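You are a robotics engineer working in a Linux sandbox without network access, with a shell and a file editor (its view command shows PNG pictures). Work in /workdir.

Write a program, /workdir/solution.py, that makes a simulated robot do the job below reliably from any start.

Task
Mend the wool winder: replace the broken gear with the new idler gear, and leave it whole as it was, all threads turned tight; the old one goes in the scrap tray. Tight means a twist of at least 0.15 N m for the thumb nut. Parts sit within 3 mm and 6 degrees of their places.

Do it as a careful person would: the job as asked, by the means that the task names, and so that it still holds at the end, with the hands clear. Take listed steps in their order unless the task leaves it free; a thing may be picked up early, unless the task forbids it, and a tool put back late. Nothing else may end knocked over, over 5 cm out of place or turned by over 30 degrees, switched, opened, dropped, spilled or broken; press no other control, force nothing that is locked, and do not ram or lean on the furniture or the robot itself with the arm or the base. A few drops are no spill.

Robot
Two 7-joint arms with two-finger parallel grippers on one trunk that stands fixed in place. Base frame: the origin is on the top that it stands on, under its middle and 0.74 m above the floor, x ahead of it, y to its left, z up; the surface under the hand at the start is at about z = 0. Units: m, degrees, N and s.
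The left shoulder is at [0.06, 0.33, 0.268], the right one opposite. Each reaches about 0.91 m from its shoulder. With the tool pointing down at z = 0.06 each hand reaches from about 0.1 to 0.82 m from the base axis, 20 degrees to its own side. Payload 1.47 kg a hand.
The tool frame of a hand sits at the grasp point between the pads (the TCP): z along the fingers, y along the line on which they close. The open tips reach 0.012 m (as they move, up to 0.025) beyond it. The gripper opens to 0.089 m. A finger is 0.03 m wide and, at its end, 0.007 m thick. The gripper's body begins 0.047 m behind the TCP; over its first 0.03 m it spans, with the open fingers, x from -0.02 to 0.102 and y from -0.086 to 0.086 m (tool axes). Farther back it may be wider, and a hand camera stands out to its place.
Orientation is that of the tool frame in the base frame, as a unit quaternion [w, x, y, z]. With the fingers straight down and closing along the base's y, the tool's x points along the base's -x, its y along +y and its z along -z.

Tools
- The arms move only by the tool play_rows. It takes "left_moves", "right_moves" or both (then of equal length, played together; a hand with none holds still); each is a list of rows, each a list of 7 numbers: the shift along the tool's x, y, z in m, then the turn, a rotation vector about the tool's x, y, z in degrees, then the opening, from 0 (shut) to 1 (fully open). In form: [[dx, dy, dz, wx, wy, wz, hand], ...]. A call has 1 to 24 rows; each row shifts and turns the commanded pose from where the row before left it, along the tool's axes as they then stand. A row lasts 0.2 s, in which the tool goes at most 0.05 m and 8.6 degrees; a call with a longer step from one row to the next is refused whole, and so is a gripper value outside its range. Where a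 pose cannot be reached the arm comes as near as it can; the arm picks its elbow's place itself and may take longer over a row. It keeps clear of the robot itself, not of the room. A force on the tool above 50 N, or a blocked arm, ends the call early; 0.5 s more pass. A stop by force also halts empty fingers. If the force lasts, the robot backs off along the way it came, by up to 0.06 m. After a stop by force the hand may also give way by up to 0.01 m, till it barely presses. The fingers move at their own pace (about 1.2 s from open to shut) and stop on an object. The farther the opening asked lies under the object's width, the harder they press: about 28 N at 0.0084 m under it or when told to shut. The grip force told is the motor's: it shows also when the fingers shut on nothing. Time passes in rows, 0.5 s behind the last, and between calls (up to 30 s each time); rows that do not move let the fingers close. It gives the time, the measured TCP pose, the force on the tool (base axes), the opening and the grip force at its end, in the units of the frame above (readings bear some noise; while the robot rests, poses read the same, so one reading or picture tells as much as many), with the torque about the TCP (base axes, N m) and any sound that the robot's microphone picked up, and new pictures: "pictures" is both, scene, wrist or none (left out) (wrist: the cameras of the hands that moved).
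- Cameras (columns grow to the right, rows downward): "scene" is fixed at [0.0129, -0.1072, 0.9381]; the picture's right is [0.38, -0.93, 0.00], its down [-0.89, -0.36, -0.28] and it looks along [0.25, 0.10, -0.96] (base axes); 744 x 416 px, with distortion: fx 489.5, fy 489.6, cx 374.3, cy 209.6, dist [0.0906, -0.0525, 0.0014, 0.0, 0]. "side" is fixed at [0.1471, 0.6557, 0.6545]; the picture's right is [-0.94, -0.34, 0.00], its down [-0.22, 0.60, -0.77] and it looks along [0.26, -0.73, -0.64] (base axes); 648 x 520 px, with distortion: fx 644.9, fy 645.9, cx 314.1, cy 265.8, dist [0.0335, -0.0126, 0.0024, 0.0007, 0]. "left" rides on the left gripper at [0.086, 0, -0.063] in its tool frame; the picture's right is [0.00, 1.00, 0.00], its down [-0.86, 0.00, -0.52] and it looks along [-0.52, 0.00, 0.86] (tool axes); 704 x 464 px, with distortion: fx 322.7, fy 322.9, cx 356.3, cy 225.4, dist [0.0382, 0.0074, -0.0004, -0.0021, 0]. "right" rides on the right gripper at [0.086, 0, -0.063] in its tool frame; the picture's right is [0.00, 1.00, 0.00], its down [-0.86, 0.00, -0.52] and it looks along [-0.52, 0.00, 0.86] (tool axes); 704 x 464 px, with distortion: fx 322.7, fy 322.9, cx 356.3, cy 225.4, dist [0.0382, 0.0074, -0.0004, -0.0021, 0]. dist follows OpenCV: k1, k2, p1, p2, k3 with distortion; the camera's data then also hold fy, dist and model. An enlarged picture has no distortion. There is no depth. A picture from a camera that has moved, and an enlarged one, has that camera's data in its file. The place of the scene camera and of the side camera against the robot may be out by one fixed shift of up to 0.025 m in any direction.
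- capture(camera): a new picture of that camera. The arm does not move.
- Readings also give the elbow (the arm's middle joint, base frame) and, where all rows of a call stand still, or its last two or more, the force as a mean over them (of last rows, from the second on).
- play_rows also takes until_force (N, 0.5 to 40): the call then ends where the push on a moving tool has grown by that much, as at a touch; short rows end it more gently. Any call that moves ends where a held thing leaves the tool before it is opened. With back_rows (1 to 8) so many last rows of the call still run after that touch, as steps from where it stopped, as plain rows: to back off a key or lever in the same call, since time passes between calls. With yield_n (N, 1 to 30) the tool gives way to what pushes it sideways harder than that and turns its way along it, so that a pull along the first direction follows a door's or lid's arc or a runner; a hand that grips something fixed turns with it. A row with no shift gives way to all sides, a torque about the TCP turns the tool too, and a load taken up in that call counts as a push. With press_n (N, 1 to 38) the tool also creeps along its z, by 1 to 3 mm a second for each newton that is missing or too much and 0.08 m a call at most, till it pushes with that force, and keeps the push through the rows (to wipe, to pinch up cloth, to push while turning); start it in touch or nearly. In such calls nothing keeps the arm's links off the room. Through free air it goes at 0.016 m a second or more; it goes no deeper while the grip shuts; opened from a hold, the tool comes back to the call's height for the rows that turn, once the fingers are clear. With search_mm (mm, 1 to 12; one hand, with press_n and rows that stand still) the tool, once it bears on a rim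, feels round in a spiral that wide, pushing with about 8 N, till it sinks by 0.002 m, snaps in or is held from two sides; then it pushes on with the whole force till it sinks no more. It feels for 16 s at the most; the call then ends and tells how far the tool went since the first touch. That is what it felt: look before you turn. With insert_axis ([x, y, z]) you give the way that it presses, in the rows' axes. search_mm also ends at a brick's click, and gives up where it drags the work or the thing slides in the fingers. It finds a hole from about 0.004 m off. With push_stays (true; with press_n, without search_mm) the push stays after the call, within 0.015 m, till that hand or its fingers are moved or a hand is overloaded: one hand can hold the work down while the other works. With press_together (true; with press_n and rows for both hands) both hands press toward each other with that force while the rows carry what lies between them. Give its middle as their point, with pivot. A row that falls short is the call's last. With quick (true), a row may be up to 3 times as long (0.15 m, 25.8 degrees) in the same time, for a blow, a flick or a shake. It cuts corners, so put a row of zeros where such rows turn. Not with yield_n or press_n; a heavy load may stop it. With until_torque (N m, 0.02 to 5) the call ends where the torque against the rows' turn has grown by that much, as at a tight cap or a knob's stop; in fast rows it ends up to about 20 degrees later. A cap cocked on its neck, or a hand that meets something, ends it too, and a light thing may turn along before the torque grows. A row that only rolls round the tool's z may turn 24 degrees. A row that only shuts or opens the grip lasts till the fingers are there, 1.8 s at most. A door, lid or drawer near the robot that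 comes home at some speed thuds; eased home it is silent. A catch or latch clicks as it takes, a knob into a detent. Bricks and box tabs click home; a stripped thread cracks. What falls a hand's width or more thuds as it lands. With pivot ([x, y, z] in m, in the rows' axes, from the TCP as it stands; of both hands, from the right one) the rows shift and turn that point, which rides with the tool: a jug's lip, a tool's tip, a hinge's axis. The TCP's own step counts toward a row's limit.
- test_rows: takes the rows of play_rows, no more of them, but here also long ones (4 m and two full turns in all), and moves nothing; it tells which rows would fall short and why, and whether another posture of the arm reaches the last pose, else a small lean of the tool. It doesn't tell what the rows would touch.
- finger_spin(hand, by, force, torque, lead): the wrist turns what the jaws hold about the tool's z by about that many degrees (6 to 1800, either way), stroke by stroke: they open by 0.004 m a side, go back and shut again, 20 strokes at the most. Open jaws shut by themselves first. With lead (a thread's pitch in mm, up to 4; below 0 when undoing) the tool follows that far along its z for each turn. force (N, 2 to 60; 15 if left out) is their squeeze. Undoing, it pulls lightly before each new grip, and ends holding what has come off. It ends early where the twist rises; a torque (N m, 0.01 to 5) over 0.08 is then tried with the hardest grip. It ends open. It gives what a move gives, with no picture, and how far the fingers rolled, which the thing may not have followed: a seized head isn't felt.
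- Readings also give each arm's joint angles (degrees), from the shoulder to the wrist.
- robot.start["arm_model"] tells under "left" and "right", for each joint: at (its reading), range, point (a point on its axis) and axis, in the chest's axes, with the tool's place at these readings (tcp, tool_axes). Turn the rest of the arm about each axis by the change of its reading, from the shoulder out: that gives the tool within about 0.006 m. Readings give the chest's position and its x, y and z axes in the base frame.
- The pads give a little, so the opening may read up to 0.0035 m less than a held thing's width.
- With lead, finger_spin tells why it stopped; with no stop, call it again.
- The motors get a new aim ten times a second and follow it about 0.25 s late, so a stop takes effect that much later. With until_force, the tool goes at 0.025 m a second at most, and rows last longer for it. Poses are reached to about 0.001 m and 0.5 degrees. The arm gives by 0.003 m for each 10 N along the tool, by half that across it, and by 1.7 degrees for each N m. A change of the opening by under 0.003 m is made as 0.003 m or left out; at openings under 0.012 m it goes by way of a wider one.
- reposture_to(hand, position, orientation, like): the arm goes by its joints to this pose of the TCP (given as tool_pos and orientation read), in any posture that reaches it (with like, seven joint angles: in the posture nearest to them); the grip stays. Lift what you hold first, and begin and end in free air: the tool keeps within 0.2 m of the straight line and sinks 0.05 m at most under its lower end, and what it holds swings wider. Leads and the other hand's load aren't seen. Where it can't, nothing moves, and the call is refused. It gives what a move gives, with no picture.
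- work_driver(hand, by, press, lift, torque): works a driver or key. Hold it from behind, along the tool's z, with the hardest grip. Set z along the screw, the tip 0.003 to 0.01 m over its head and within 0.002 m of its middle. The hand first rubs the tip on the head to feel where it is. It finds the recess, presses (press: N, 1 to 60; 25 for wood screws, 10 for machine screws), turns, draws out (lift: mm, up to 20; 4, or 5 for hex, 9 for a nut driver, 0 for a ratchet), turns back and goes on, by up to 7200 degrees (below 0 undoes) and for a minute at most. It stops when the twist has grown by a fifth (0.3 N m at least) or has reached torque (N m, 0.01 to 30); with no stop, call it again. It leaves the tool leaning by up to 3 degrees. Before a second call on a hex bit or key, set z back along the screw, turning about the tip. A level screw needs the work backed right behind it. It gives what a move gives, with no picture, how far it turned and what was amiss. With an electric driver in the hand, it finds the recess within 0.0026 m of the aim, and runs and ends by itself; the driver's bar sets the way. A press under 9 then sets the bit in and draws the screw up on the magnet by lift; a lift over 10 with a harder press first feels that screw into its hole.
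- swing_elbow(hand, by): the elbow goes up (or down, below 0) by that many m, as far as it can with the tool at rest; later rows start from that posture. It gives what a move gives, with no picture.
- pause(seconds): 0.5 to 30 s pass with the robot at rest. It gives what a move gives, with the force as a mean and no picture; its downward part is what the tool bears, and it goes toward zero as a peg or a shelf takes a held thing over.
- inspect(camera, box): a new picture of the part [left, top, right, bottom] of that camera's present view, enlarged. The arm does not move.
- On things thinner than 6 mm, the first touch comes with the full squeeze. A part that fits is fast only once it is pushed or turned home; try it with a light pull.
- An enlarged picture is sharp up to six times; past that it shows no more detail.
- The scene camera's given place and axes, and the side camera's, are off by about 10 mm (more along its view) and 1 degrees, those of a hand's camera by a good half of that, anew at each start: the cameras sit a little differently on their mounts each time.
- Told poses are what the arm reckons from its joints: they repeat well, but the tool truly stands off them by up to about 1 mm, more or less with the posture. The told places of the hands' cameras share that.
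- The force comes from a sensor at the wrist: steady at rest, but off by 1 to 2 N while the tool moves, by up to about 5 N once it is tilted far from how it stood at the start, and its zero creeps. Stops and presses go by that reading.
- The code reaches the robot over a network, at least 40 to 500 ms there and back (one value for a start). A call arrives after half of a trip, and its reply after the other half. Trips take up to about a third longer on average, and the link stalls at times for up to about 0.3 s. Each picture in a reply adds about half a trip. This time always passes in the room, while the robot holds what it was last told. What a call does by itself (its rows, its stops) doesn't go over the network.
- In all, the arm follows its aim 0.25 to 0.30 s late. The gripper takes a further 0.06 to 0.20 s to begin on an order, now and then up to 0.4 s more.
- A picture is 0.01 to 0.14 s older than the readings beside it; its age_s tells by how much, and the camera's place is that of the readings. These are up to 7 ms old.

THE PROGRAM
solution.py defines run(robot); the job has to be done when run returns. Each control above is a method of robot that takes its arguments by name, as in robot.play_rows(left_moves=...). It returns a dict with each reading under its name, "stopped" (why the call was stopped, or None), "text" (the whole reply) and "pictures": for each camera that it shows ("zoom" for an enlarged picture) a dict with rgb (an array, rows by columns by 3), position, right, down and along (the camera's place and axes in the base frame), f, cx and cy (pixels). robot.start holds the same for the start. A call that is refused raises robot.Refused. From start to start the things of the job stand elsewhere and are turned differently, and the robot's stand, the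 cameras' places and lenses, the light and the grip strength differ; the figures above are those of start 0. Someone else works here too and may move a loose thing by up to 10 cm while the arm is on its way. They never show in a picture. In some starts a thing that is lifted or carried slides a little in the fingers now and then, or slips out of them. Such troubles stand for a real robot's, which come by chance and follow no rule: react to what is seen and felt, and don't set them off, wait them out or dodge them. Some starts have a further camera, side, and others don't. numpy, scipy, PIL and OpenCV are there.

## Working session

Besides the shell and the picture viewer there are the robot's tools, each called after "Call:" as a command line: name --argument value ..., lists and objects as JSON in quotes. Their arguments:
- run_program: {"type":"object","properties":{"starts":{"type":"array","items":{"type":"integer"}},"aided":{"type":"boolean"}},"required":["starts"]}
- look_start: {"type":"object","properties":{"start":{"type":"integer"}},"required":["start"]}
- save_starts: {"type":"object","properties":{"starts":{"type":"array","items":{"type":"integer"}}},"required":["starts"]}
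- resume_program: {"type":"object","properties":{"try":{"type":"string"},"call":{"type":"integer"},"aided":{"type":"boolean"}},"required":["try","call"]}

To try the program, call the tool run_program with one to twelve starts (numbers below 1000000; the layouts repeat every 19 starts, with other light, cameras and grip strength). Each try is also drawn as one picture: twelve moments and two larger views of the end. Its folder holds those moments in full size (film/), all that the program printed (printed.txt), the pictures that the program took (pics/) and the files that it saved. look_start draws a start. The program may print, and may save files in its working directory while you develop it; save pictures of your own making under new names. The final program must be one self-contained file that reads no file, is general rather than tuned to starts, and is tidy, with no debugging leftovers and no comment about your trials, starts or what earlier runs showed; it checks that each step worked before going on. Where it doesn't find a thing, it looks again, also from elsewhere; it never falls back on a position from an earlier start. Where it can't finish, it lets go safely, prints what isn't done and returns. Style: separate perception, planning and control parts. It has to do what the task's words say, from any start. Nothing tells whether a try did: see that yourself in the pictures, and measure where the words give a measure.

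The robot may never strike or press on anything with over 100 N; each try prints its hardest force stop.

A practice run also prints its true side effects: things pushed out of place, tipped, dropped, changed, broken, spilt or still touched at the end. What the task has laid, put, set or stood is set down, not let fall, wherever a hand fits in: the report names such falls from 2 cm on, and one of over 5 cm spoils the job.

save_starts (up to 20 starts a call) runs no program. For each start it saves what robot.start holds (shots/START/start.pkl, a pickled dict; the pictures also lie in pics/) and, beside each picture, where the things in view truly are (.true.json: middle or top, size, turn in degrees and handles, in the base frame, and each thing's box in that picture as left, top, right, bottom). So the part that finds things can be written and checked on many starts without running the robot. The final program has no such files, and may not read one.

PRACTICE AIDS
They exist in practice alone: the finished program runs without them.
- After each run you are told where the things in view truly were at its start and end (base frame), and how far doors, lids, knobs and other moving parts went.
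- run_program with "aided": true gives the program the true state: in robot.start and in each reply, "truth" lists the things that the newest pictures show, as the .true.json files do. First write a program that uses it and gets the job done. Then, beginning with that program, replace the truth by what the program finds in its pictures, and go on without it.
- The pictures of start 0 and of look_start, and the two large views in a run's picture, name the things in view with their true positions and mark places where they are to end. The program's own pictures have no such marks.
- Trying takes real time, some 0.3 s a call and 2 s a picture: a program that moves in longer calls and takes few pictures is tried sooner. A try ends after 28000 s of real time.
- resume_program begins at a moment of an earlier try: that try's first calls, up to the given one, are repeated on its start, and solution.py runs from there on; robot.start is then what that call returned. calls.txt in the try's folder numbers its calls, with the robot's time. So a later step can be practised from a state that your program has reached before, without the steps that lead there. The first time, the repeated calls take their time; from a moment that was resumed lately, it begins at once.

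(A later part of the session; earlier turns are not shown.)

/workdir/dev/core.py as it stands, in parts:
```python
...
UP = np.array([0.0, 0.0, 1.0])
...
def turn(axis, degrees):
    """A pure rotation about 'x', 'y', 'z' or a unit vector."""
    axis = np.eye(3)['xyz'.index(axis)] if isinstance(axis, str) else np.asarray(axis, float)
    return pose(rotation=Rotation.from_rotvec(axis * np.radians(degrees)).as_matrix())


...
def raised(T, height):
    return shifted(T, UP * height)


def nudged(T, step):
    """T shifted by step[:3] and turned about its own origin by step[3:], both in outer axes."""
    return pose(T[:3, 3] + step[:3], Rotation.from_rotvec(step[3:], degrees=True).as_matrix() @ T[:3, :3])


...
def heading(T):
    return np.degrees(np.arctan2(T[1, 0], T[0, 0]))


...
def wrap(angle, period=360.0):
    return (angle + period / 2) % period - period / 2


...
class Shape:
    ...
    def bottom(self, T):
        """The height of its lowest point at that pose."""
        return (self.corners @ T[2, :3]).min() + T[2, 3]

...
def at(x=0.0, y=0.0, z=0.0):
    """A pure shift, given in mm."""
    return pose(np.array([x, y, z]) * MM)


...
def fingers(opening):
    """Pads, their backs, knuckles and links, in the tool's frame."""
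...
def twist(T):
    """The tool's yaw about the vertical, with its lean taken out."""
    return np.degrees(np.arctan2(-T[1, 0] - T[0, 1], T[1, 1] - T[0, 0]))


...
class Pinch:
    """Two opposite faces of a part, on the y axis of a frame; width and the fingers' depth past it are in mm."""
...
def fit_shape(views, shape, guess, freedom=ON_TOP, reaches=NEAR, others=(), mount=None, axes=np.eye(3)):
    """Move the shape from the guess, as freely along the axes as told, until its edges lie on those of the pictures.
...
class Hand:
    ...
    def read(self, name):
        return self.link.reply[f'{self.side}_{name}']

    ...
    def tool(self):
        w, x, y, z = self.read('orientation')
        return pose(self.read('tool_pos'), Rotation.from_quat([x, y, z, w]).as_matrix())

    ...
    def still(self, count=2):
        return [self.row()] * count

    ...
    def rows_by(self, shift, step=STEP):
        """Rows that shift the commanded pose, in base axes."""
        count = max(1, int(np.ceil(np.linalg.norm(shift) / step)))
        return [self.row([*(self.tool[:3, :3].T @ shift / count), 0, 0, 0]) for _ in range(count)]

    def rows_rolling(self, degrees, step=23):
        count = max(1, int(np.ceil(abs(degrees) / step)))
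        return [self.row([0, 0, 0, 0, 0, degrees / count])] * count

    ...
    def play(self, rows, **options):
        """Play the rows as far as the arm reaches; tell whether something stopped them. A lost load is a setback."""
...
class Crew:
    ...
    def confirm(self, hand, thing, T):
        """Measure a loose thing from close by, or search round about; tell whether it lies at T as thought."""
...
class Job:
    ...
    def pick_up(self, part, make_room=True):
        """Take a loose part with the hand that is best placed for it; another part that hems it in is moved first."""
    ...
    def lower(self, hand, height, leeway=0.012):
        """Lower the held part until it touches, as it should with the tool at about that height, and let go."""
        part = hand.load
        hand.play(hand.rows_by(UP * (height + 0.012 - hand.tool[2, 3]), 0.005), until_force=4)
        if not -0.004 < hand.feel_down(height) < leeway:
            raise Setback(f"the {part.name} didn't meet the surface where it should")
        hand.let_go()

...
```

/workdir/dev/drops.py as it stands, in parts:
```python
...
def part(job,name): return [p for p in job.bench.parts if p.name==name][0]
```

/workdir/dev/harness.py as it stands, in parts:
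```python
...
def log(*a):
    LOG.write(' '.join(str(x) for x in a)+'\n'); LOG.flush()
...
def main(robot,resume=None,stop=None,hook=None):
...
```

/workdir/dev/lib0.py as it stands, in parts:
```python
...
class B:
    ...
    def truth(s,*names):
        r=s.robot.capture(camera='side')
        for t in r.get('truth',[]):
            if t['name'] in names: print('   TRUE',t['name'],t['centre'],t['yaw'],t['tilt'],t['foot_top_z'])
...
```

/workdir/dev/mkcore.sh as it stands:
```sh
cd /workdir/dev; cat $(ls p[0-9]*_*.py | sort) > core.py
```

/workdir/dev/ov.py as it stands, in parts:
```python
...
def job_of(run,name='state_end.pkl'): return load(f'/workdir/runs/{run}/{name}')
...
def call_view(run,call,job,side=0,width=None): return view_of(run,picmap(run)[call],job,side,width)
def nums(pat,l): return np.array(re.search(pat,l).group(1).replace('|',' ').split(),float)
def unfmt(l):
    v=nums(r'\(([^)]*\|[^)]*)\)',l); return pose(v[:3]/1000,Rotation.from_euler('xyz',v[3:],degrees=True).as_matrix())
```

```bash
cd /workdir/dev; cat p9_job.py
```

```text
# ======================================================================================
# Control: clicking parts on, and turning the thumb nut
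# ======================================================================================

STROKE = 90.0               # degrees that the nut is turned between two grips
LEAD = 0.00025              # how far it moves along its thread in a stroke
THREAD = 0.0064             # how far it stands above its seat when the thread begins to take
TIGHT = 0.22                # N m


def ease_on(hand, height):
    """Lower the held part over its shaft, till the tool is at about that height.

    If it catches on the way, a gear is turned to and fro until its teeth mesh, and other parts feel round for the shaft."""
    part = hand.load
    leeway = 0.004 if part.fixing else 0.002
    hand.play(hand.rows_by(UP * (height + 0.016 - hand.tool[2, 3]), 0.004), until_force=3.5)
    gap = hand.feel_down(height)
    for angle in (4, -8, 12, -16) if part.shape is IDLER else (None,):
        if gap < leeway:
            break
        if angle:
            hand.play(hand.rows_by(UP * (height + 0.014 - hand.tool[2, 3])) + hand.rows_rolling(angle) + hand.still(1))
        else:
            hand.play(hand.still(), press_n=5, search_mm=3)
        gap = hand.feel_down(height)
    if not -0.004 < gap < leeway:
        raise Setback(f'the {part.name} stops {gap / MM:.0f} mm above its seat')


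def click_on(hand):
    """Push the held part straight down until it snaps on."""
    for _ in range(12):
        hand.play(hand.rows_by(hand.wrench[:3] / STIFFNESS * [1, 1, 0] - UP * 0.0016) + hand.still(2))
        snapped = hand.link.heard('snap')
        if snapped or hand.wrench[2] > 34:
            break
    hand.relax()
    if not snapped:
        raise Setback(f"the {hand.load.name} didn't click on")


class NutRunner:
    """Turns the thumb nut in strokes that are short enough for the fingers to stay clear of the shafts."""

    def __init__(self, hand, nut, seat):
        self.hand, self.grip, self.width = hand, seat @ usual_grip(nut), nut.pinches[0].width

    def _reach_back(self, height, way):
        """Open the fingers and turn back for a stroke that way (1 tightens); gives the rows to the nut at that height."""
        hand, start = self.hand, raised(self.grip, height) @ turn('z', -way * STROKE / 2)
        back = wrap(twist(hand.tool) - twist(start))
        hand.play(hand.rows_opening(self.width + 0.01) + hand.rows_rolling(back) + hand.still(1))
        return hand.rows_to(start)

    def _stroke(self, way, pace=23):
        return self.hand.rows_opening(self.width - SQUEEZE) + self.hand.rows_rolling(way * STROKE, pace)

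    def _two_strokes(self, height, way):
        hand = self.hand
        hand.play(self._reach_back(height, way) + self._stroke(way)
                  + hand.rows_opening(self.width + 0.01) + hand.rows_rolling(-way * STROKE) + self._stroke(way) + hand.still(1))
        if hand.width < self.width - 0.005:
            raise Setback("the fingers didn't close on the thumb nut")
        self.grip[:2, 3] += (hand.wrench[:3] / STIFFNESS)[:2]

    def _comes_up(self):
        """Try the nut with a light pull."""
        height = self.hand.tool[2, 3]
        free = self.hand.lift(0.005, force=5, step=0.001)
        if not free:
            self.hand.play(self.hand.rows_by(UP * (height - self.hand.tool[2, 3])))
        return free

    def undo(self, height):
        """Turn the nut back from that height over its seat, until it lifts off its thread in the fingers."""
        for turned in np.arange(0, 1.6 * THREAD, 2 * LEAD):
            self._two_strokes(min(height + turned + LEAD, THREAD), -1)
            if self._comes_up():
                return
        raise Setback("the thumb nut doesn't come off")

    def start(self):
        """Start the held nut, which rests on its stud, on the thread."""
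        hand = self.hand
        axis = hand.tool @ hand.hold
        hand.play(hand.rows_to(raised(axis, -0.001) @ turn('z', -STROKE / 2) @ inverse(hand.hold)))
        if self._comes_up():
            raise Setback("the thumb nut's thread doesn't take")
        hand.forget_load()

    def run_down(self):
        """Run the nut down, briskly until its last turn, then with care until it meets the plate, and tighten it."""
        hand = self.hand
        for height in np.arange(THREAD - LEAD, 6 * LEAD, -2 * LEAD):
            self._two_strokes(height, 1)
        for height in np.arange(4, -12, -1) * LEAD:
            hand.play(self._reach_back(max(height, 0), 1))
            if hand.play(self._stroke(1, pace=5.7), until_torque=0.08) and self._tighten():
                return
        raise Setback("the thumb nut doesn't get tight")

    def _tighten(self):
        """Turn on in small steps until the wrist feels the twist that is asked and some to spare; tell whether it does."""
        hand, peak = self.hand, 0.0
        for _ in range(3):
            hand.play(self._reach_back(0, 1))
            hand.tare()
            hand.set_opening(self.width - SQUEEZE)
            for _ in range(10):
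                hand.play(hand.rows_rolling(6, 2))
                peak = max(peak, hand.wrench[5])
                if peak >= TIGHT:
                    return True
            if peak < 0.08:
                break
        return peak > 0.18


# ======================================================================================
# The job
# ======================================================================================

SHAFT_TOPS = 0.076          # the height at which a part's underside is clear of the shafts
TRIES = 7


class Job:
    def __init__(self, robot):
        self.bench = Bench()
        self.crew = Crew(robot, self.bench)

    def steps(self):
        cone, crank, nut, plate, broken, new = self.bench.parts
        return ([('look over the bench', self.crew.survey)]
                + [(f'take off the {part.name}', partial(self.lay_aside, part)) for part in (cone, crank, nut, plate)]
                + [('put the broken gear in the scrap tray', partial(self.scrap, broken))]
                + [(f'fit the {part.name}', partial(self.fit, part)) for part in (new, plate, nut, crank, cone)]
                + [('take the hands away', self.withdraw)])

    def attempt(self, step):
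        """Do a step, trying again after setbacks, every other time with a new grasp; tell whether it got done."""
        for count in range(TRIES):
            try:
                if count:
                    self.back_off(empty_handed=count % 2 == 0)
                step()
                return True
            except (Setback, ValueError, cv2.error) as setback:
                print(f'Setback: {setback}.')
        return False

    def back_off(self, empty_handed):
        """Get the hands up and away from the work; a part that doesn't come along is left where it is."""
        for hand in self.crew.hands:
            if hand.tool[2, 3] < 0.16 and not (hand.load and hand.lift(0.04, force=8)):
                hand.let_go()
            if hand.load and empty_handed:
                self.set_down(hand)

    def withdraw(self):
        for hand in self.crew.hands:
            self.crew.park(hand)

    def give_up(self):
        """Put down what is held, if need be on the spot, and take the hands away."""
        if not self.attempt(partial(self.back_off, empty_handed=True)):
            for hand in self.crew.hands:
                if hand.load:
                    height = hand.tool[2, 3] - hand.load.shape.bottom(hand.tool @ hand.hold)
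                    self.attempt(partial(self.lower, hand, height, leeway=np.inf))
        self.attempt(self.withdraw)

    # ---- taking hold

    def take(self, part):
        """Get the part into a hand, from wherever it is; gives that hand."""
        for hand in self.crew.hands:
            if hand.load is part:
                return hand
        if not part.seated:
            self.crew.locate(part)
        return self.take_off(part) if part.seated or self.bench.on_shaft(part, part.pose) else self.pick_up(part)

    def come_down(self, hand, tool):
        """Lower the open fingers from a hover round what they are to take."""
        hand.go(backed(tool, hand.tool[2, 3] - tool[2, 3] - 0.01), tool, step=0.005, until_force=4)

    def take_off(self, part):
        """Take a part off its shaft, and lift it clear."""
        bench, hand = self.bench, self.crew.worker
        pinch, grip = part.pinches[0], usual_grip(part)
        seat = bench.winder.pose @ part.seat
        T = seat if part.seated else min(part.twins(part.pose), key=partial(swing, seat))
        self.crew.approach([Choice(hand, T @ grip, pinch.width + SPARE_OPENING)], HOVER, f'the {part.name}', but=part)
        if part.seated:
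            T = seat = self.crew.sight_winder(part) @ part.seat
        elif self.crew.confirm(hand, part, T):
            T = min(part.twins(part.pose), key=partial(swing, seat))
        else:
            raise Setback(f'the {part.name} has moved')
        self.come_down(hand, T @ grip)
        bench.note(part, seated=False)
        if part.fixing == 'thread':
            height = T[2, 3] - seat[2, 3]
            NutRunner(hand, part, raised(T, -height)).undo(height)
            T = hand.tool @ inverse(grip)
        hand.close_on(part, pinch, T)
        if not hand.lift(max(0.02, SHAFT_TOPS - T[2, 3]), force=38 if part.fixing == 'click' else 15, step=0.004):
            raise Setback(f"the {part.name} doesn't come off")
        return hand

    def pick_up(self, part, make_room=True):
        """Take a loose part with the hand that is best placed for it; another part that hems it in is moved first."""
        crew = self.crew
        for _ in range(5):
            crew.locate(part)
            choices, T = grasp_choices(crew.hands, part), part.pose
            try:
                hand, tool, _, _, grasp = crew.approach(choices, HOVER, f'the {part.name}', but=part)
            except OutOfReach:
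                if not (make_room and self.bench.neighbours(part)):
                    part.lose()
                    raise
                self.set_down(self.pick_up(self.bench.neighbours(part)[0], make_room=False))
                continue
            if not hand.calibrated:
                crew.calibrate(hand)
            elif crew.confirm(hand, part, T):
                break
        else:
            raise Setback(f"the {part.name} doesn't stay in one place")
        T, grip = part.pose, inverse(T) @ tool
        tool = tool_for(part, T, grasp)
        part.snags.append(hand.tool[:3, 1])
        self.come_down(hand, T @ grip if tool is None else tool)
        part.snags.clear()
        if not crew.confirm(hand, part, T):
            raise Setback(f'the {part.name} was moved')
        T = part.pose
        part.lose()
        hand.close_on(part, grasp.pinch, T)
        if not hand.lift(0.015, force=15):
            raise Setback(f'the {part.name} is caught')
        return hand

    # ---- putting down

    def lower(self, hand, height, leeway=0.012):
        """Lower the held part until it touches, as it should with the tool at about that height, and let go."""
        part = hand.load
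        hand.play(hand.rows_by(UP * (height + 0.012 - hand.tool[2, 3]), 0.005), until_force=4)
        if not -0.004 < hand.feel_down(height) < leeway:
            raise Setback(f"the {part.name} didn't meet the surface where it should")
        hand.let_go()

    def set_down(self, hand):
        """Put the held part on a free spot of the bench, and look how it lies there."""
        part = hand.load
        tool = self.crew.approach(spot_choices(self.bench, hand, self.crew.worker), 0.04, 'a free spot').pose
        self.lower(hand, tool[2, 3])
        T = tool @ hand.hold
        self.crew.confirm(hand, part, raised(T, -part.shape.bottom(T)))

    def lay_aside(self, part):
        self.set_down(self.take(part))
        self.crew.locate(part)

    def scrap(self, gear):
        if not self.is_scrapped(gear):
            self.put_in_tray(self.take_upright(gear))
            if not self.is_scrapped(gear):
                raise Setback("the broken gear isn't seen in the tray")

    def is_scrapped(self, gear):
        if gear.seated or any(hand.load for hand in self.crew.hands):
            return False
        self.crew.locate(self.bench.tray)
        self.crew.locate(gear)
        return self.bench.in_tray(gear)

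    def put_in_tray(self, hand):
        crew, tray, gear = self.crew, self.bench.tray, hand.load
        crew.locate(tray)
        T = tray.pose
        tool = crew.approach(tray_choices(self.bench, hand), HOVER, 'the scrap tray').pose
        if not crew.confirm(hand, tray, T):
            raise Setback('the scrap tray was moved')
        tool = shifted(tool, tray.pose[:3, 3] - T[:3, 3])
        hand.go(raised(tool, HOVER - 0.01))
        self.lower(hand, tool[2, 3], leeway=0.008)
        crew.confirm(hand, tray, tray.pose)
        crew.confirm(hand, gear, upright(*flat(tool @ hand.hold), TRAY_FLOOR, heading(tool @ hand.hold)))

    # ---- building the winder up again

    def take_upright(self, part):
        """Get the part into the working hand, under it and the right way up, by way of the bench if need be."""
        for _ in range(5):
            hand = self.take(part)
            if hand is self.crew.worker and slant(inverse(hand.hold)) < 12:
                return hand
            self.set_down(hand)
        raise Setback(f"the {part.name} can't be stood up")

    def fit(self, part):
        bench, crew = self.bench, self.crew
        hand = self.take_upright(part)
        hover = max(0.03, SHAFT_TOPS - part.seat[2, 3])
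        place = crew.approach(seat_choices(bench, hand), hover, f"the {part.name}'s seat").detail
        crew.sight_load(hand)
        winder = crew.sight_winder(part)
        tool = winder @ place @ inverse(hand.hold)
        hand.go(raised(tool, hover - 0.003))
        hand.tare()
        ease_on(hand, tool[2, 3] + {'thread': THREAD, 'click': 0.001, None: 0.0}[part.fixing])
        if part.fixing == 'click':
            click_on(hand)
        elif part.fixing == 'thread':
            runner = NutRunner(hand, part, winder @ part.seat)
            runner.start()
            runner.run_down()
        hand.let_go()
        if not crew.shows_seated(part, winder @ place):
            raise Setback(f"the {part.name} isn't seen on its seat")
        bench.note(part, seated=True)


def run(robot):
    job = Job(robot)
    steps = job.steps()
    for done, (_, step) in enumerate(steps):
        if not job.attempt(step):
            job.give_up()
            print('Not done: ' + '; '.join(name for name, _ in steps[done:]) + '.')
            return
    print('The winder is mended, and the broken gear is in the scrap tray.')
```

```bash
cd /workdir; cat dev/DESIGN.md | head -80; cat dev/seg.sh; grep -n "=== step" runs/042_start8/log.txt; grep -n "=== step" runs/042_start22/log.txt
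```

```text
# Redesign notes (after batch 030)
Facts
- mover: moves the part being approached ~75-80 mm (yaw kept) DURING the last descent from the hover (021_s1 plate, 030_s15 plate). Look again before closing (done).
- slip-outs ~2-3 % per carry at any moment of a carry (030_s9 crank from 8 cm -> on its side, 5 cm off, tilt 93; 030_s10 plate from 2 cm, flat). slide: 021_s8 plate 4 mm down, 1 deg.
- nut: thread starts with nut bottom at ~47 (THREAD=6.5 mm), captured at mere touch (unguarded lift -> 50 N stop, 030_s17). spring test -2.5 N gives false "free" (030_s8, s11) -> guarded lift (until_force 6). torque ~0.012 Nm/deg, pads slip 0.27; 6-deg steps until reading >=0.22 works.
- gear mesh window +-3..4 deg; transient touches -> push again.
- reach: span<0.18 from own shoulder impossible upright (lean outward 15-22 deg works, tray s4); right hand near left column (camera <0.16 from (0.06,0.33)) "meets other arm"; test_rows only with other arm parked; gear next to trunk bracket (s4,s14,s16) and near left shoulder (s13) needs pitched grasps; calibrate viewpoints near pole have no free way (s5, s14); overlook poses may fall short (tolerate).
Plan
1 pinches (centre, axis, width, depth) per part -> grasps with pitch 0..+-60 about closing axis, shifted to clear the support; 3D check of fingers vs the part itself; approach within finger planes.
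  gear: tips; plate: width at several x; nut: knurl; crank: hub (y), knob (axis x, small opening) to stand it up; cone: body any direction (pick ~-55, place ~+48).
2 greedy regrasp via table: choose (grasp, next stance) with least tilt; stances: upright, nut on edge, crank on side, as it lay; drop <=10 mm allowed w/ penalty; non-standard hold -> set_down + pick_up again (also hand change).
3 choose by rank, test_rows on the real route, skip candidates alike to failed ones, per hand with other arm parked; travel tries several routes, fallback reposture.
4 locate fallen part: wide Search w/ few stances -> zoom -> Search over all orientations -> LOOSE fit, prefer ON_TOP if comparable; first test "on its shaft" (z, yaw free) -> take_off at that pose.
5 sight_load multi-start (slides); else set down blind. nut: first turn about nut axis, pull test before first release, then standard grip.
6 clutter carved incrementally by every wide view, found things erased from it.
7 verify each seating + final check; all lifts off the winder guarded; safe let-go on giving up.

# v2 implementation decisions (13:30 UTC)
- only the right hand works on the winder; the left only fetches (set_down -> right re-picks). usable hold = right hand and tool lean < 12.
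- Pinch(frame,width,depth); rests = upright or quarter turns about the closing axis; Choice(hand,pose,opening,penalty,detail); Crew.approach = rank + test_rows on real route + go.
- calibration: per-view fits -> linear mount guess -> joint fit (local minima score up to 0.51 => threshold 0.6). left/right told frames differ ~3 mm.
- gear stencil uses tip radius. old version saved in dev/old1.
# usage: seg.sh run from to [exclude] [width]
awk -v a=$2 -v b=$3 '/^#[0-9]+/{n=substr($1,2)+0} n>=a&&n<=b' /workdir/runs/$1/log.txt | grep -vE "${4:-inspect|every row is in reach}" | sed -E 's/ +/ /g; s/ fits ([0-9]+) / f\1 /; s/take_upright\/take\///; s/approach\/travel\///; s/-0\.0 /0 /g; s/ TRUE / T/; s/right hand out of reach.*/OOR/' | cut -c1-${5:-190}
1:=== step 0 look over the bench call 0 real 0 cpu 0
57:=== step 1 take off the cone call 33 real 114 cpu 8
78:=== step 2 take off the crank call 49 real 173 cpu 10
97:=== step 3 take off the thumb nut call 63 real 227 cpu 12
167:=== step 4 take off the bridge plate call 128 real 542 cpu 14
186:=== step 5 put the broken gear in the scrap tray call 142 real 592 cpu 16
213:=== step 6 fit the new gear call 162 real 653 cpu 16
303:=== step 7 fit the bridge plate call 225 real 840 cpu 23
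330:=== step 8 fit the thumb nut call 244 real 899 cpu 24
401:=== step 9 fit the crank call 307 real 1200 cpu 26
441:=== step 10 fit the cone call 339 real 1300 cpu 27
476:=== step 11 take the hands away call 366 real 1367 cpu 28
1:=== step 0 look over the bench call 0 real 0 cpu 1
58:=== step 1 take off the cone call 34 real 112 cpu 8
78:=== step 2 take off the crank call 49 real 160 cpu 10
97:=== step 3 take off the thumb nut call 63 real 209 cpu 12
169:=== step 4 take off the bridge plate call 130 real 515 cpu 14
215:=== step 5 put the broken gear in the scrap tray call 162 real 621 cpu 21
240:=== step 6 fit the new gear call 180 real 673 cpu 21
268:=== step 7 fit the bridge plate call 200 real 729 cpu 22
296:=== step 8 fit the thumb nut call 220 real 795 cpu 23
369:=== step 9 fit the crank call 285 real 1096 cpu 25
403:=== step 10 fit the cone call 311 real 1157 cpu 26
440:=== step 11 take the hands away call 340 real 1226 cpu 27
```

```bash
cd /workdir; sh dev/seg.sh 042_start8 50 63 "inspect|every row| rank " 210; echo; sh dev/seg.sh 042_start8 308 339 "inspect|every row| rank " 210; echo; sh dev/seg.sh 042_start22 286 311 "inspect|every row| rank " 210
```

```text
#51 90s lay_aside/take/take_off/go r (316.70 94.90 144.10 | -0.3 0.2 -90.3) F [-0.2 -0.1 -0.1] Tz 0.000 w 38.0/0 j3 40 j7 -23
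 fit winder (316.61 46.89 0.50 | 0 0.1 89.7) score 0.88 n 833 mount 
#53 95s lay_aside/take/take_off/come_down/go r (316.70 95.10 85.50 | 0.0 -0.2 -90.3) F [-0.2 0. 0.2] Tz 0.000 w 38.0/0 j3 36 j7 -18
#54 97s lay_aside/take/take_off/close_on/set_opening r (316.50 95.20 85.70 | 0.0 -0.2 -90.3) F [-0.9 -0.1 0.4] Tz 0.000 w 22.4/28 j3 36 j7 -18
#55 99s lay_aside/take/take_off/lift r (316.70 95.50 105.20 | 0.0 -0.2 -90.3) F [-0.1 -0.1 -0.1] Tz -0.010 w 22.1/28 j3 38 j7 -20 heard: pop
#57 105s lay_aside/set_down/go r (353.90 -200.40 67.30 | 0.2 0.0 -90.3) F [-0.2 -0.1 -0.3] Tz 0.000 w 22.1/28 j3 17 j7 -70
#58 107s lay_aside/set_down/lower r (354.20 -200.40 39.20 | 0.2 0.0 -90.3) F [-0.1 0.2 0.1] Tz -0.010 w 22.1/28 j3 18 j7 -68
#59 110s lay_aside/set_down/lower/feel_down r (354.30 -200.30 27.30 | 0.2 0.2 -90.3) F [-0.3 0.1 0.6] Tz -0.010 w 22.1/28 j3 18 j7 -67 TOUCH
#60 112s lay_aside/set_down/lower/let_go r (354.30 -200.30 27.30 | 0.2 0.0 -90.3) F [-0.2 0. 0.2] Tz 0.000 w 31.2/0 j3 18 j7 -67
#61 116s lay_aside/set_down/lower/let_go r (353.80 -200.30 87.40 | 0.2 0.1 -90.3) F [ 0.1 -0.2 0.1] Tz -0.010 w 31.2/0 j3 16 j7 -71
 rec crank OK (356.07 -199.89 0.00 | 0 0.0 92.9) d [ 2.14 -0.34 0. -0. -0. 3.17] score 0.86 n 271 tint 0.71 f1 0.1s mid [ 355.39 -186.35 19.25] T[ 354. -187. 19.] yaw -87.0 tilt 0
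#63 _run_module_as_main/_run_code capture scene 
=== step 3 take off the thumb nut call 63 real 227 cpu 12

#309 706s fit/pick_up/go r (356.30 -199.80 87.20 | -0.4 -0.1 -87.4) F [ 0. -0.1 0. ] Tz 0.000 w 37.7/0 j3 124 j7 -48
#310 707s fit/pick_up/raise_elbow r (356.20 -199.90 87.20 | -0.2 -0.1 -87.4) F [-0.3 -0.1 -0.1] Tz 0.000 w 37.7/0 j3 133 j7 -53 OOR
 rec crank OK (356.46 -199.66 0.00 | 0 0.0 92.9) d [ 0.39 0.23 0. -0. -0. 0.01] score 0.85 n 274 tint 0.73 f1 0.1s mid [ 355.78 -186.13 19.25] T[ 354. -187. 19.] yaw -87.0 tilt 0
#312 712s fit/pick_up/come_down/go r (356.20 -199.60 26.60 | 0.1 0.1 -87.0) F [-0.1 -0.3 0. ] Tz 0.010 w 37.7/0 j3 123 j7 -66
 rec crank OK (356.16 -200.10 0.00 | 0 0.0 92.8) d [-0.3 -0.44 0. 0. 0. -0.09] score 0.82 n 225 tint 0.77 f1 0.1s mid [ 355.5 -186.56 19.25] T[ 354. -187. 19.] yaw -87.0 tilt 0
#314 714s fit/pick_up/close_on/set_opening r (356.20 -199.60 26.70 | 0.1 0.2 -86.9) F [-0.1 -0.5 0. ] Tz 0.010 w 22.1/29 j3 123 j7 -66
#315 716s fit/pick_up/lift r (356.40 -199.50 41.70 | 0.1 0.2 -86.9) F [-0.4 -0.3 -0.2] Tz 0.000 w 22.1/28 j3 124 j7 -59
#317 721s fit/go r (316.00 95.90 113.40 | 0 -0.2 -89.8) F [-0.3 -0.3 0.1] Tz 0.010 w 21.6/28 j3 149 j7 -39
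 rec crank OK (315.62 95.56 86.83 | 0.1 1.6 92.4) d [-0.37 0.34 0.12 -1.17 0. 2.56] score 0.75 n 209 tint 0.64 f2 0.1s mid [315.06 109.62 105.7 ] T[314. 110. 105.] yaw -83.0 tilt 2
 fit winder (316.52 46.97 0.43 | -0.1 0.0 89.8) score 0.84 n 188 mount 
#320 723s fit/go r (316.90 94.50 112.00 | 0.3 1.6 -92.7) F [-0.3 -0.4 -0.3] Tz 0.000 w 21.6/28 j3 149 j7 -37
#321 724s fit/ease_on r (316.90 94.40 102.10 | 0.3 1.5 -92.7) F [0. 0. 0.2] Tz -0.010 w 21.6/28 j3 149 j7 -38
#322 727s fit/ease_on/feel_down r (317.00 94.90 94.40 | 0.3 1.5 -92.7) F [0.3 0. 0.4] Tz -0.010 w 21.6/28 j3 149 j7 -38 TOUCH
#323 729s fit/ease_on/feel_down r (317.20 95.30 94.50 | 0.3 1.5 -92.7) F [ 0.3 -0.1 0.5] Tz 0.000 w 21.6/28 j3 149 j7 -38 TOUCH
#324 730s fit/ease_on/feel_down r (317.20 95.30 94.60 | 0.3 1.5 -92.7) F [0.3 0.2 0.6] Tz 0.000 w 21.6/28 j3 149 j7 -38 TOUCH
#325 736s fit/ease_on r (315.40 94.30 85.80 | -0.3 1.5 -92.7) F [-0.2 0.1 1.1] Tz 0.000 w 21.6/28 j3 148 j7 -40 the right tool went since the first touch: [-0.0017, -0.0015, -0.0086] stopped in row 2 (right han
#326 737s fit/ease_on/feel_down r (315.40 94.60 85.80 | -0.3 1.5 -92.7) F [-0.2 0. 0.8] Tz 0.000 w 21.6/29 j3 148 j7 -40 TOUCH
#327 739s fit/click_on r (315.40 94.70 85.80 | -0.3 1.5 -92.7) F [-0.6 -0.5 2.7] Tz 0.000 w 21.6/28 j3 148 j7 -40
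#328 740s fit/click_on r (315.60 95.00 85.90 | -0.3 1.5 -92.7) F [-1.9 -2.3 7.1] Tz 0.000 w 21.6/28 j3 148 j7 -40
#329 742s fit/click_on r (315.50 94.80 85.80 | -0.3 1.5 -92.6) F [-2.3 -1.9 9.9] Tz -0.010 w 21.6/28 j3 148 j7 -40
#330 743s fit/click_on r (315.40 95.00 85.70 | -0.2 1.6 -92.7) F [-2.3 -3.6 12.6] Tz 0.000 w 21.6/29 j3 148 j7 -40
#331 745s fit/click_on r (315.40 94.80 85.60 | -0.2 1.8 -92.7) F [-2.7 -3.3 15.3] Tz 0.000 w 21.6/28 j3 148 j7 -40
#332 746s fit/click_on r (315.20 94.70 84.70 | -0.2 1.6 -92.8) F [-2.9 -3.6 16. ] Tz -0.010 w 21.6/28 j3 148 j7 -40 heard: snap
#333 748s fit/click_on/relax r (314.80 94.30 84.70 | 0.1 1.9 -92.7) F [1. 1.2 6.6] Tz 0.000 w 21.6/28 j3 148 j7 -40
#334 749s fit/click_on/relax r (314.70 94.10 84.80 | 0.0 1.9 -92.6) F [1.3 2.2 3. ] Tz 0.000 w 21.6/28 j3 148 j7 -40
#335 751s fit/click_on/relax r (314.80 94.10 84.80 | 0.0 1.7 -92.8) F [1.5 1.3 1.9] Tz 0.000 w 21.6/28 j3 148 j7 -40
#336 752s fit/let_go r (313.90 92.20 84.30 | -0.4 1.4 -92.8) F [0.1 0.2 0.1] Tz -0.010 w 30.7/0 j3 148 j7 -40
#337 756s fit/let_go r (314.20 92.50 143.50 | -0.4 1.4 -92.8) F [-0.2 0. 0.4] Tz -0.010 w 30.7/0 j3 144 j7 -36
 rec crank OK (316.64 95.20 59.05 | -0.1 0.1 93.9) d [ 0.06 -0.07 0.62 -0.06 -0.01 4.1 ] score 0.83 n 271 tint 0.78 f1 0.1s mid [315.68 108.74 78.29] T[314. 108. 77.] yaw -86.0 tilt 0
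#339 _run_module_as_main/_run_code capture scene 
=== step 10 fit the cone call 339 real 1300 cpu 27

#287 622s fit/pick_up/go r (150.10 -80.50 86.70 | 0.1 -0.2 -89.7) F [0.1 0.1 0. ] Tz 0.010 w 38.3/0 j3 -11 j7 -14
 rec crank OK (150.27 -79.98 0.00 | 0 0.0 90.2) d [ 0.27 -0.17 0. -0. -0. -0. ] score 0.88 n 262 tint 0.74 f1 0.1s mid [150.23 -66.43 19.25] T[151. -67. 19.] yaw -90.0 tilt 0
#289 626s fit/pick_up/come_down/go r (150.10 -79.00 26.50 | 0.1 -0.2 -89.6) F [ 0. -0.1 0. ] Tz 0.000 w 38.3/0 j3 -12 j7 -15
 rec crank OK (150.20 -80.11 0.00 | 0 0.0 90.1) d [-0.07 -0.13 0. -0. -0. -0.03] score 0.89 n 205 tint 0.71 f1 0.1s mid [150.17 -66.56 19.25] T[151. -67. 19.] yaw -90.0 tilt 0
#291 628s fit/pick_up/close_on/set_opening r (150.20 -79.00 26.60 | -0.3 0.0 -89.7) F [-0.1 -0.1 0.1] Tz 0.000 w 22.0/28 j3 -13 j7 -16
#292 630s fit/pick_up/lift r (150.30 -79.20 41.90 | -0.3 0.0 -89.7) F [-0.1 -0.1 -0.3] Tz 0.000 w 22.0/28 j3 -12 j7 -16
#294 632s fit/go r (264.60 -52.90 114.90 | -0.1 0.1 -89.8) F [-0.2 -0.1 -0.2] Tz 0.000 w 22.0/28 j3 -22 j7 -31
 rec crank OK (263.77 -53.66 88.77 | -0.3 0.3 88.3) d [-0.84 0.32 0.47 -0.35 -0.08 -1.63] score 0.87 n 196 tint 0.54 f1 0.1s mid [264.06 -40.02 107.96] T[265. -41. 107.] yaw -92.0 tilt 0
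 fit winder (264.62 -101.26 0.18 | 0.0 0 90.2) score 0.73 n 205 mount 
#297 634s fit/go r (265.10 -52.20 111.50 | -0.6 0.4 -87.9) F [0. 0.1 0. ] Tz 0.010 w 22.0/28 j3 -23 j7 -33
#298 636s fit/ease_on r (264.70 -52.60 101.00 | -0.6 0.3 -88.1) F [ 0.1 -0.5 0. ] Tz -0.010 w 22.0/28 j3 -23 j7 -34
#299 639s fit/ease_on/feel_down r (265.10 -52.20 91.70 | -0.6 0.4 -87.9) F [-0.1 -0.2 -0.1] Tz 0.000 w 22.0/28 j3 -23 j7 -34 TOUCH
#300 641s fit/ease_on/feel_down r (265.60 -52.10 86.10 | -0.6 0.3 -87.9) F [-0.1 -0.6 0.8] Tz -0.010 w 22.0/28 j3 -23 j7 -35 TOUCH
#301 643s fit/click_on r (265.60 -51.80 86.00 | -0.6 0.3 -88.1) F [-0.5 -2.3 5.2] Tz -0.010 w 22.0/28 j3 -23 j7 -35
#302 644s fit/click_on r (265.70 -52.10 86.00 | -0.6 0.4 -87.9) F [-1. -2.1 6.8] Tz -0.010 w 22.0/28 j3 -23 j7 -35
#303 645s fit/click_on r (265.50 -51.90 85.90 | -0.6 0.4 -88.1) F [-0.6 -3.1 9.1] Tz -0.010 w 22.0/28 j3 -23 j7 -35
#304 647s fit/click_on r (265.70 -51.90 85.80 | -0.3 0.7 -88.1) F [-1.1 -3.5 13.1] Tz -0.010 w 22.0/28 j3 -23 j7 -35
#305 648s fit/click_on r (265.30 -52.40 84.60 | -0.3 0.5 -88.1) F [-1.3 -4. 13.8] Tz -0.010 w 22.0/28 j3 -23 j7 -35 heard: snap
#306 649s fit/click_on/relax r (265.30 -52.80 84.60 | -0.3 0.8 -87.9) F [-0.6 0.3 5.5] Tz -0.010 w 22.0/28 j3 -23 j7 -35
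#307 651s fit/click_on/relax r (264.70 -53.10 84.60 | -0.1 0.8 -88.1) F [1.7 2.2 0.3] Tz -0.010 w 22.0/28 j3 -23 j7 -35
#308 652s fit/let_go r (264.60 -53.90 83.50 | -0.2 0.4 -88.1) F [ 0. -0.2 0. ] Tz 0.000 w 30.8/0 j3 -23 j7 -35
#309 656s fit/let_go r (264.60 -54.40 143.90 | -0.2 0.4 -88.1) F [-0.1 -0.2 -0.3] Tz -0.020 w 30.8/0 j3 -20 j7 -32
 rec crank OK (264.08 -53.55 58.51 | -0.1 0.1 86.6) d [-0.39 -0.58 0.33 -0.15 -0.13 -3.55] score 0.84 n 271 tint 0.77 f1 0.1s mid [264.83 -39.97 77.73] T[266. -41. 77.] yaw -94.0 tilt 0
#311 _run_module_as_main/_run_code capture scene 
=== step 10 fit the cone call 311 real 1157 cpu 26
```

```bash
cd /workdir; sh dev/mkcore.sh; cat > solution.py <<'EOF'
import sys; sys.path.insert(0,'/workdir/dev')
import harness
from core import *
def hook(job,P):
    def w():
        crank=job.bench.parts[1]; crew=job.crew; hand=crew.worker
        base=crank.pinches[0]
        for off in (0,4,7.5,11.25,15,-7.5):
            crank.pinches=[Pinch(at(z=9)@turn('z',off),22,7)]
            job.pick_up(crank)
            hand.play(hand.rows_by(UP*0.02))
            out=[]
            for k in range(4):
                P.capture(camera='right'); t=P.truth['crank']
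                out.append('%.1f/%.1f'%(wrap(t['yaw']-twist(hand.tool)),hand.width*1000))
                hand.play(hand.rows_by(np.array([0,-0.08,0.03]))+hand.rows_rolling(30,8)+hand.rows_rolling(-30,8)+hand.rows_by(np.array([0,0.08,-0.03]))+hand.still(8))
            print(off,out)
            T=hand.tool@hand.hold
            job.lower(hand,hand.tool[2,3]-crank.shape.bottom(T))
            crew.confirm(hand,crank,raised(T,-crank.shape.bottom(T)))
    return [('exp',w)]
def run(robot): harness.main(robot,resume='/workdir/runs/042_start22/state09.pkl',hook=hook)
EOF
```

```text
(no output)
```

Call:
resume_program --try "042_start22" --call 284 --aided true

```text
start 22: the program ran to its end; ended at 875 s after 127 calls; force stops 0; side effects: none; picture: runs/043_start22/film.png
truly, at the start (base frame, m): drive gear middle [0.265, -0.055, 0.043], turned -90.0 degrees; idler gear middle [0.212, 0.091, 0.006], turned 32.0 degrees; bridge plate middle [0.265, -0.091, 0.036], turned -90.0 degrees; thumb nut middle [0.265, -0.103, 0.048], turned -90.0 degrees; crank middle [0.265, -0.041, 0.077], turned -90.0 degrees; winding cone middle [0.265, -0.143, 0.104], turned -90.0 degrees; broken gear middle [0.265, -0.103, 0.024], turned -90.0 degrees; dish top [0.234, -0.363, 0.004], turned -88.0 degrees; wool winder leaflet middle [0.456, 0.0, 0.133], turned -80.0 degrees; scrap tray middle [0.234, -0.363, 0.009], turned -88.0 degrees; finial middle [0.255, 0.24, 0.015], turned -180.0 degrees
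truly, at the end (base frame, m): drive gear middle [0.265, -0.055, 0.043], turned -90.0 degrees; spindle gear middle [0.265, -0.138, 0.042], turned -90.0 degrees; idler gear middle [0.265, -0.103, 0.024], turned 70.0 degrees; bridge plate middle [0.265, -0.09, 0.036], turned -90.0 degrees; thumb nut middle [0.265, -0.103, 0.047], turned -34.0 degrees; crank middle [0.148, -0.064, 0.019], turned -95.0 degrees; winding cone middle [0.379, -0.271, 0.048], turned -90.0 degrees; broken gear middle [0.233, -0.364, 0.01], turned -135.0 degrees; dish top [0.234, -0.363, 0.004], turned -88.0 degrees; scrap tray middle [0.234, -0.363, 0.009], turned -88.0 degrees; wool winder leaflet middle [0.456, 0.0, 0.133], turned -80.0 degrees; finial middle [0.255, 0.24, 0.015], turned -180.0 degrees; padded arm middle [0.172, 0.304, 0.007], turned -93.0 degrees; dress form foot middle [0.235, 0.5, 0.013], turned -90.0 degrees; hip section middle [0.285, 0.64, 0.023], turned -78.0 degrees; dress form leaflet middle [0.524, 0.5, 0.133], turned -90.0 degrees
0 ['-1.3/22.0', '-3.8/22.0', '-4.0/22.0', '-3.8/22.0']
4 ['-6.1/22.0', '-6.2/22.0', '-5.9/22.0', '-6.0/22.0']
7.5 ['-8.4/21.6', '-8.3/21.6', '-8.3/21.6', '-8.3/21.6']
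11.25 ['-12.6/21.6', '-12.5/21.6', '-12.7/21.6', '-12.5/21.6']
15 ['-12.5/21.6', '-13.2/21.6', '-12.3/21.6', '-13.2/21.6']
-7.5 ['6.0/22.0', '6.3/22.0', '5.4/22.0', '6.2/22.0']
DONE 412 calls
```

```bash
cd /workdir; cat > dev/yaws.py <<'EOF'
import re,sys,glob
for f in sorted(glob.glob('/workdir/runs/%s*/log.txt'%sys.argv[1])):
    L=open(f).read().split('\n'); out=[]; last=''
    for l in L:
        if l.startswith('#'): last=l
        m=re.match(r'\s+rec (cone|crank) (OK|NO) \((.*?)\| (\S+) (\S+) (\S+)\).*score (\S+).*yaw (\S+) tilt',l)
        if m and ('sight_load' in last or 'shows_seated' in last):
            out.append('%s %s %.1f/%.0f'%(m[1][:2],'L' if 'sight_load' in last else 'S',float(m[6])-90,float(m[8])+90))
    print(f.split('/')[3],' | '.join(out))
EOF
python3 dev/yaws.py 042; python3 dev/yaws.py 03
```

```text
042_start11 cr L 2.0/3 | cr S -0.5/0 | co L 0.4/1 | co S -1.6/-1
042_start19 cr L 0.8/1 | cr S -1.0/-1
042_start20 cr L 0.8/3 | cr S 1.1/1 | co L -0.2/0 | co S 1.2/0
042_start22 cr L -1.7/-2 | cr S -3.4/-4 | co L 0.3/0 | co S 1.2/-1
042_start23 cr L 1.7/2 | cr S -0.3/0 | co L -0.3/0 | co S -1.7/0
042_start28 cr L 0.0/0 | cr S -0.2/0 | co L -0.1/0 | co S -0.1/0
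042_start31 cr L -0.3/-1 | cr S 0.0/0 | co L 0.4/0 | co S 1.5/-1
042_start32 cr L -1.7/-2 | cr S -0.4/-1 | co L 0.0/-3 | co S -1.5/-3
042_start34 cr L 2.0/2 | cr S -0.2/0 | co L -0.4/0 | co S -0.3/0
042_start37 cr L 0.8/0 | cr S 0.4/0 | co L 0.5/0 | co S 1.5/-1
042_start7 cr L 0.5/1 | cr S -0.3/0 | co L -0.2/0 | co S 0.6/-1
042_start8 cr L 2.4/7 | cr S 3.9/4 | co L -0.5/-1 | co S 0.1/-1
030_start10 co L 1.2/0 | cr L -0.2/0
030_start11 co L -2.9/0 | cr L -0.5/0
030_start12 co L 0.0/0 | cr L 0.9/0 | cr L -0.3/-2 | co L 0.4/0
030_start13 co L -0.1/0 | cr L 0.5/0
030_start15 co L -2.2/0 | cr L -0.5/0 | cr L 1.3/2 | co L -0.5/0
030_start17 co L -1.2/0 | cr L 0.2/0
030_start3 co L 2.0/0 | cr L 1.0/0 | cr L -0.1/-1 | co L 0.8/0
030_start5 
030_start6 co L -1.6/0 | cr L -0.2/0
030_start7 co L -0.4/0 | cr L -0.1/0
030_start8 co L -46.8/-45 | cr L 0.1/0
030_start9 co L -47.1/-45 | cr L -0.2/0
031_start13 cr L 0.2/0 | cr S -1.1/-2 | co L 0.4/0 | co S 1.5/-1
032_start10 cr L -2.7/-3 | cr S -0.4/0 | co L -0.3/0 | co S 1.1/0
032_start11 
032_start14 cr L 0.0/0 | cr S -0.6/0 | co L 0.3/0 | co S -0.9/0
032_start16 cr L 0.3/0 | cr S -0.9/-1 | co L 0.2/-1 | co L 0.4/-1 | co L -0.4/0 | co S 0.9/-1
032_start17 cr L 0.4/0 | cr S 0.2/0 | co L -0.5/-1 | co S 1.0/-1
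032_start2 cr L 1.1/2 | cr S -0.6/0 | co L -0.9/0 | co S -1.2/0
032_start4 cr L 0.3/0 | cr S -0.8/-1 | co L 0.1/0 | co S 0.1/0
032_start5 cr L 1.8/2 | cr L 0.4/0 | cr S -0.2/0 | co L 0.4/0 | co S -0.1/-1
032_start6 cr L 0.7/1 | cr S -0.6/0 | co L -0.1/0 | co S 0.6/-1
032_start7 
032_start8 
032_start9 
033_start8 
034_start8 cr L -0.5/0 | cr S -0.4/0
035_start17 
036_start9 
037_start8 cr L 1.4/2 | cr S 0.0/0
038_start17 
039_start17 cr L 1.2/1 | cr S -0.1/0 | co L -0.3/-1 | co L 0.2/0 | co S 0.5/-2
```

```bash
cd /workdir; cat dev/ov.py; cat dev/ed.py; grep -n -B1 -A1 "sight_load" runs/042_start32/log.txt | cut -c1-220 | tail -8
```

```text
import sys,pickle; sys.path.insert(0,'/workdir/dev')
from tools import *; from core import *; import core
from harness import fmt,load
np.set_printoptions(suppress=True,precision=2,linewidth=200)
def job_of(run,name='state_end.pkl'): return load(f'/workdir/runs/{run}/{name}')
def view_of(run,n,job,side=0,width=None):
    f=glob.glob(f'/workdir/runs/{run}/pics/{n:03d}_*.png')[0]; h=job.crew.hands[side]
    v=View(loadpic(f),h.mount); v.tool=v.told@inverse(h.camera)
    if width is not None: v.blockers=[(fingers(width).pieces,v.tool,0.002)]
    return v
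def wire(im,v,pieces,T,scale=1,col=(255,255,0)):
    for p in pieces:
        px=(v.project(carry(T,p.corners))+.5)*scale-.5
        cv2.polylines(im,[cv2.convexHull(np.int32(px*16))],True,col,1,cv2.LINE_AA,4)
import re
def picmap(run):
    calls=[int(l.split()[0]) for l in open(f'/workdir/runs/{run}/calls.txt') if l.split() and l.split()[0].isdigit() and l.split()[-1] in('inspect','capture')]
    pics=sorted(int(f.split('/')[-1].split('_')[0]) for f in glob.glob(f'/workdir/runs/{run}/pics/*.png')); pics=[p for p in pics if p]
    return dict(zip(calls[-len(pics):],pics))
def call_view(run,call,job,side=0,width=None): return view_of(run,picmap(run)[call],job,side,width)
def nums(pat,l): return np.array(re.search(pat,l).group(1).replace('|',' ').split(),float)
def unfmt(l):
    v=nums(r'\(([^)]*\|[^)]*)\)',l); return pose(v[:3]/1000,Rotation.from_euler('xyz',v[3:],degrees=True).as_matrix())
def sub(f,*pairs):
    s=open(f).read()
    for a,b in pairs:
        assert s.count(a)==1,(f,a,s.count(a)); s=s.replace(a,b)
    open(f,'w').write(s)
def between(f,a,b,new):
    s=open(f).read(); i=s.index(a); j=s.index(b,i) if b else len(s); open(f,'w').write(s[:i]+new+s[j:])
--
377-#289 631s fit/approach/travel/go r (365.00 43.50 113.40 | -0.2 -0.0 -90.0) F [ 0.  -0.2 -0.1] Tz 0.010 w 22.1/28 j3 34 j7 -32
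378:#290 fit/sight_load/look inspect right [170, 156, 534, 396]
379-    rec crank OK (363.57 43.66 87.52 | -0.0 0.4 88.3) d [-1.41  0.28  0.32 -0.44  0.13 -1.67] score 0.86 n 188 tint 0.53 fits 1 0.1s mid [363.95  57.35 106.66] TRUE [365.  57. 106.] yaw -92.0 tilt 0
--
410-#314 669s fit/approach/travel/go r (364.80 -37.70 155.00 | 0.2 -0.0 -89.9) F [ 0.1  0.1 -0.6] Tz 0.000 w 34.7/28 j3 28 j7 -48
411:#315 fit/sight_load/look inspect right [95, 127, 607, 464]
412-    rec cone OK (363.60 -38.28 82.43 | -0.3 0.6 90.0) d [-1.54 -0.   -3.88 -0.57  0.04 -0.38] score 0.85 n 289 tint 0.88 fits 2 0.1s mid [363.36 -42.15 130.78] TRUE [365. -44. 130.] yaw -93.0 tilt 1
```

```bash
cd /workdir; cat > dev/t18.py <<'EOF'
from ov import *
for f in sorted(glob.glob('/workdir/runs/04[2]*/log.txt')+glob.glob('/workdir/runs/03[29]*/log.txt')):
    run=f.split('/')[3]; L=open(f).read().split('\n'); job=None
    for i,l in enumerate(L):
        if 'sight_load' in l and re.match(r'\s+rec (cone|crank) OK',L[i+1]):
            name=L[i+1].split()[1]; job=job or job_of(run); part=[p for p in job.bench.parts if p.name==name][0]
            call=int(l.split()[0][1:]); w=float(re.search(r' w (\S+)/',[x for x in L[:i] if ' w ' in x][-1])[1])/1000
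            v=call_view(run,call,job,0); v.blockers=[(fingers(round(w,3)).pieces,v.tool,0.0)]
            T=unfmt(L[i+1]); d=nums(r' d \[(.*?)\]',L[i+1])*[.001,.001,.001,1,1,1]
            G=nudged(T,-d); G=raised(G,d[2]); true=float(re.search(r'yaw (\S+)',L[i+1])[1])+90
            out=[]
            for yf in (1.5,4,8):
                ax=(G@part.pinches[0].frame)[:3,:3]
                r=fit_shape([v],part.shape,G,(0.004,0.0015,0.004,0.4,8,yf),NEAR,axes=ax)
                out.append('%5.1f(%.2f)'%(heading(r.pose)-90,r.score))
            print(run[4:],name[:2],'true %3.0f old %5.1f'%(true,heading(T)-90),*out)
EOF
cd dev; python3 t18.py 2>&1 | sort -k2,2 -s
```

```text
                                       ~~~~~~^^^^^
                                                 ~~~~^^^^^^^^^^^^^^^^^^^^^^^^^^^^^^^
                    ~~~~^^^^^^^^^^^
  File "/workdir/dev/harness.py", line 75, in load
  File "/workdir/dev/ov.py", line 5, in job_of
  File "/workdir/dev/t18.py", line 6, in <module>
Traceback (most recent call last):
FileNotFoundError: [Errno 2] No such file or directory: '/workdir/runs/039_start17/state_end.pkl'
    job=pickle.load(open(name,'rb')); b=job.bench; f=Bench()
start10 co true   0 old  -0.3  -1.4(0.85)  -2.5(0.84)  -2.8(0.84)
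start14 co true   0 old   0.3  -0.1(0.87)   2.2(0.86)   2.5(0.85)
start16 co true  -1 old   0.2   0.3(0.77)   0.4(0.76)   0.3(0.76)
start16 co true  -1 old   0.4   0.3(0.80)   0.3(0.80)   0.3(0.80)
start16 co true   0 old  -0.4  -0.3(0.81)  -2.9(0.82)  -3.2(0.82)
start17 co true  -1 old  -0.5  -0.2(0.87)  -2.8(0.87)  -3.1(0.86)
start2 co true   0 old  -0.9  -1.0(0.84)  -2.9(0.82)   2.3(0.83)
start4 co true   0 old   0.1  -0.3(0.79)  -1.8(0.80)   3.0(0.79)
start5 co true   0 old   0.4   0.2(0.77)   3.0(0.81)   3.4(0.81)
start6 co true   0 old  -0.1  -0.3(0.84)   2.5(0.85)   3.2(0.85)
start10 cr true  -3 old  -2.7  -2.6(0.89)  -2.7(0.89)  -2.7(0.89)
start14 cr true   0 old  -0.0   0.0(0.85)   0.0(0.85)   0.0(0.85)
start16 cr true   0 old   0.3   0.3(0.88)   0.3(0.88)   0.3(0.88)
start17 cr true   0 old   0.4   0.4(0.89)   0.4(0.89)   0.4(0.89)
start2 cr true   2 old   1.1   1.1(0.87)   1.2(0.86)   1.2(0.86)
start4 cr true   0 old   0.3   0.3(0.84)   0.3(0.84)   0.3(0.84)
start5 cr true   2 old   1.8   1.8(0.86)   1.8(0.87)   1.8(0.86)
start5 cr true   0 old   0.4   0.4(0.86)   0.4(0.86)   0.4(0.86)
start6 cr true   1 old   0.7   0.7(0.86)   0.7(0.86)   0.7(0.86)
    name=L[i+1].split()[1]; job=job or job_of(run); part=[p for p in job.bench.parts if p.name==name][0]
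    def job_of(run,name='state_end.pkl'): return load(f'/workdir/runs/{run}/{name}')
```

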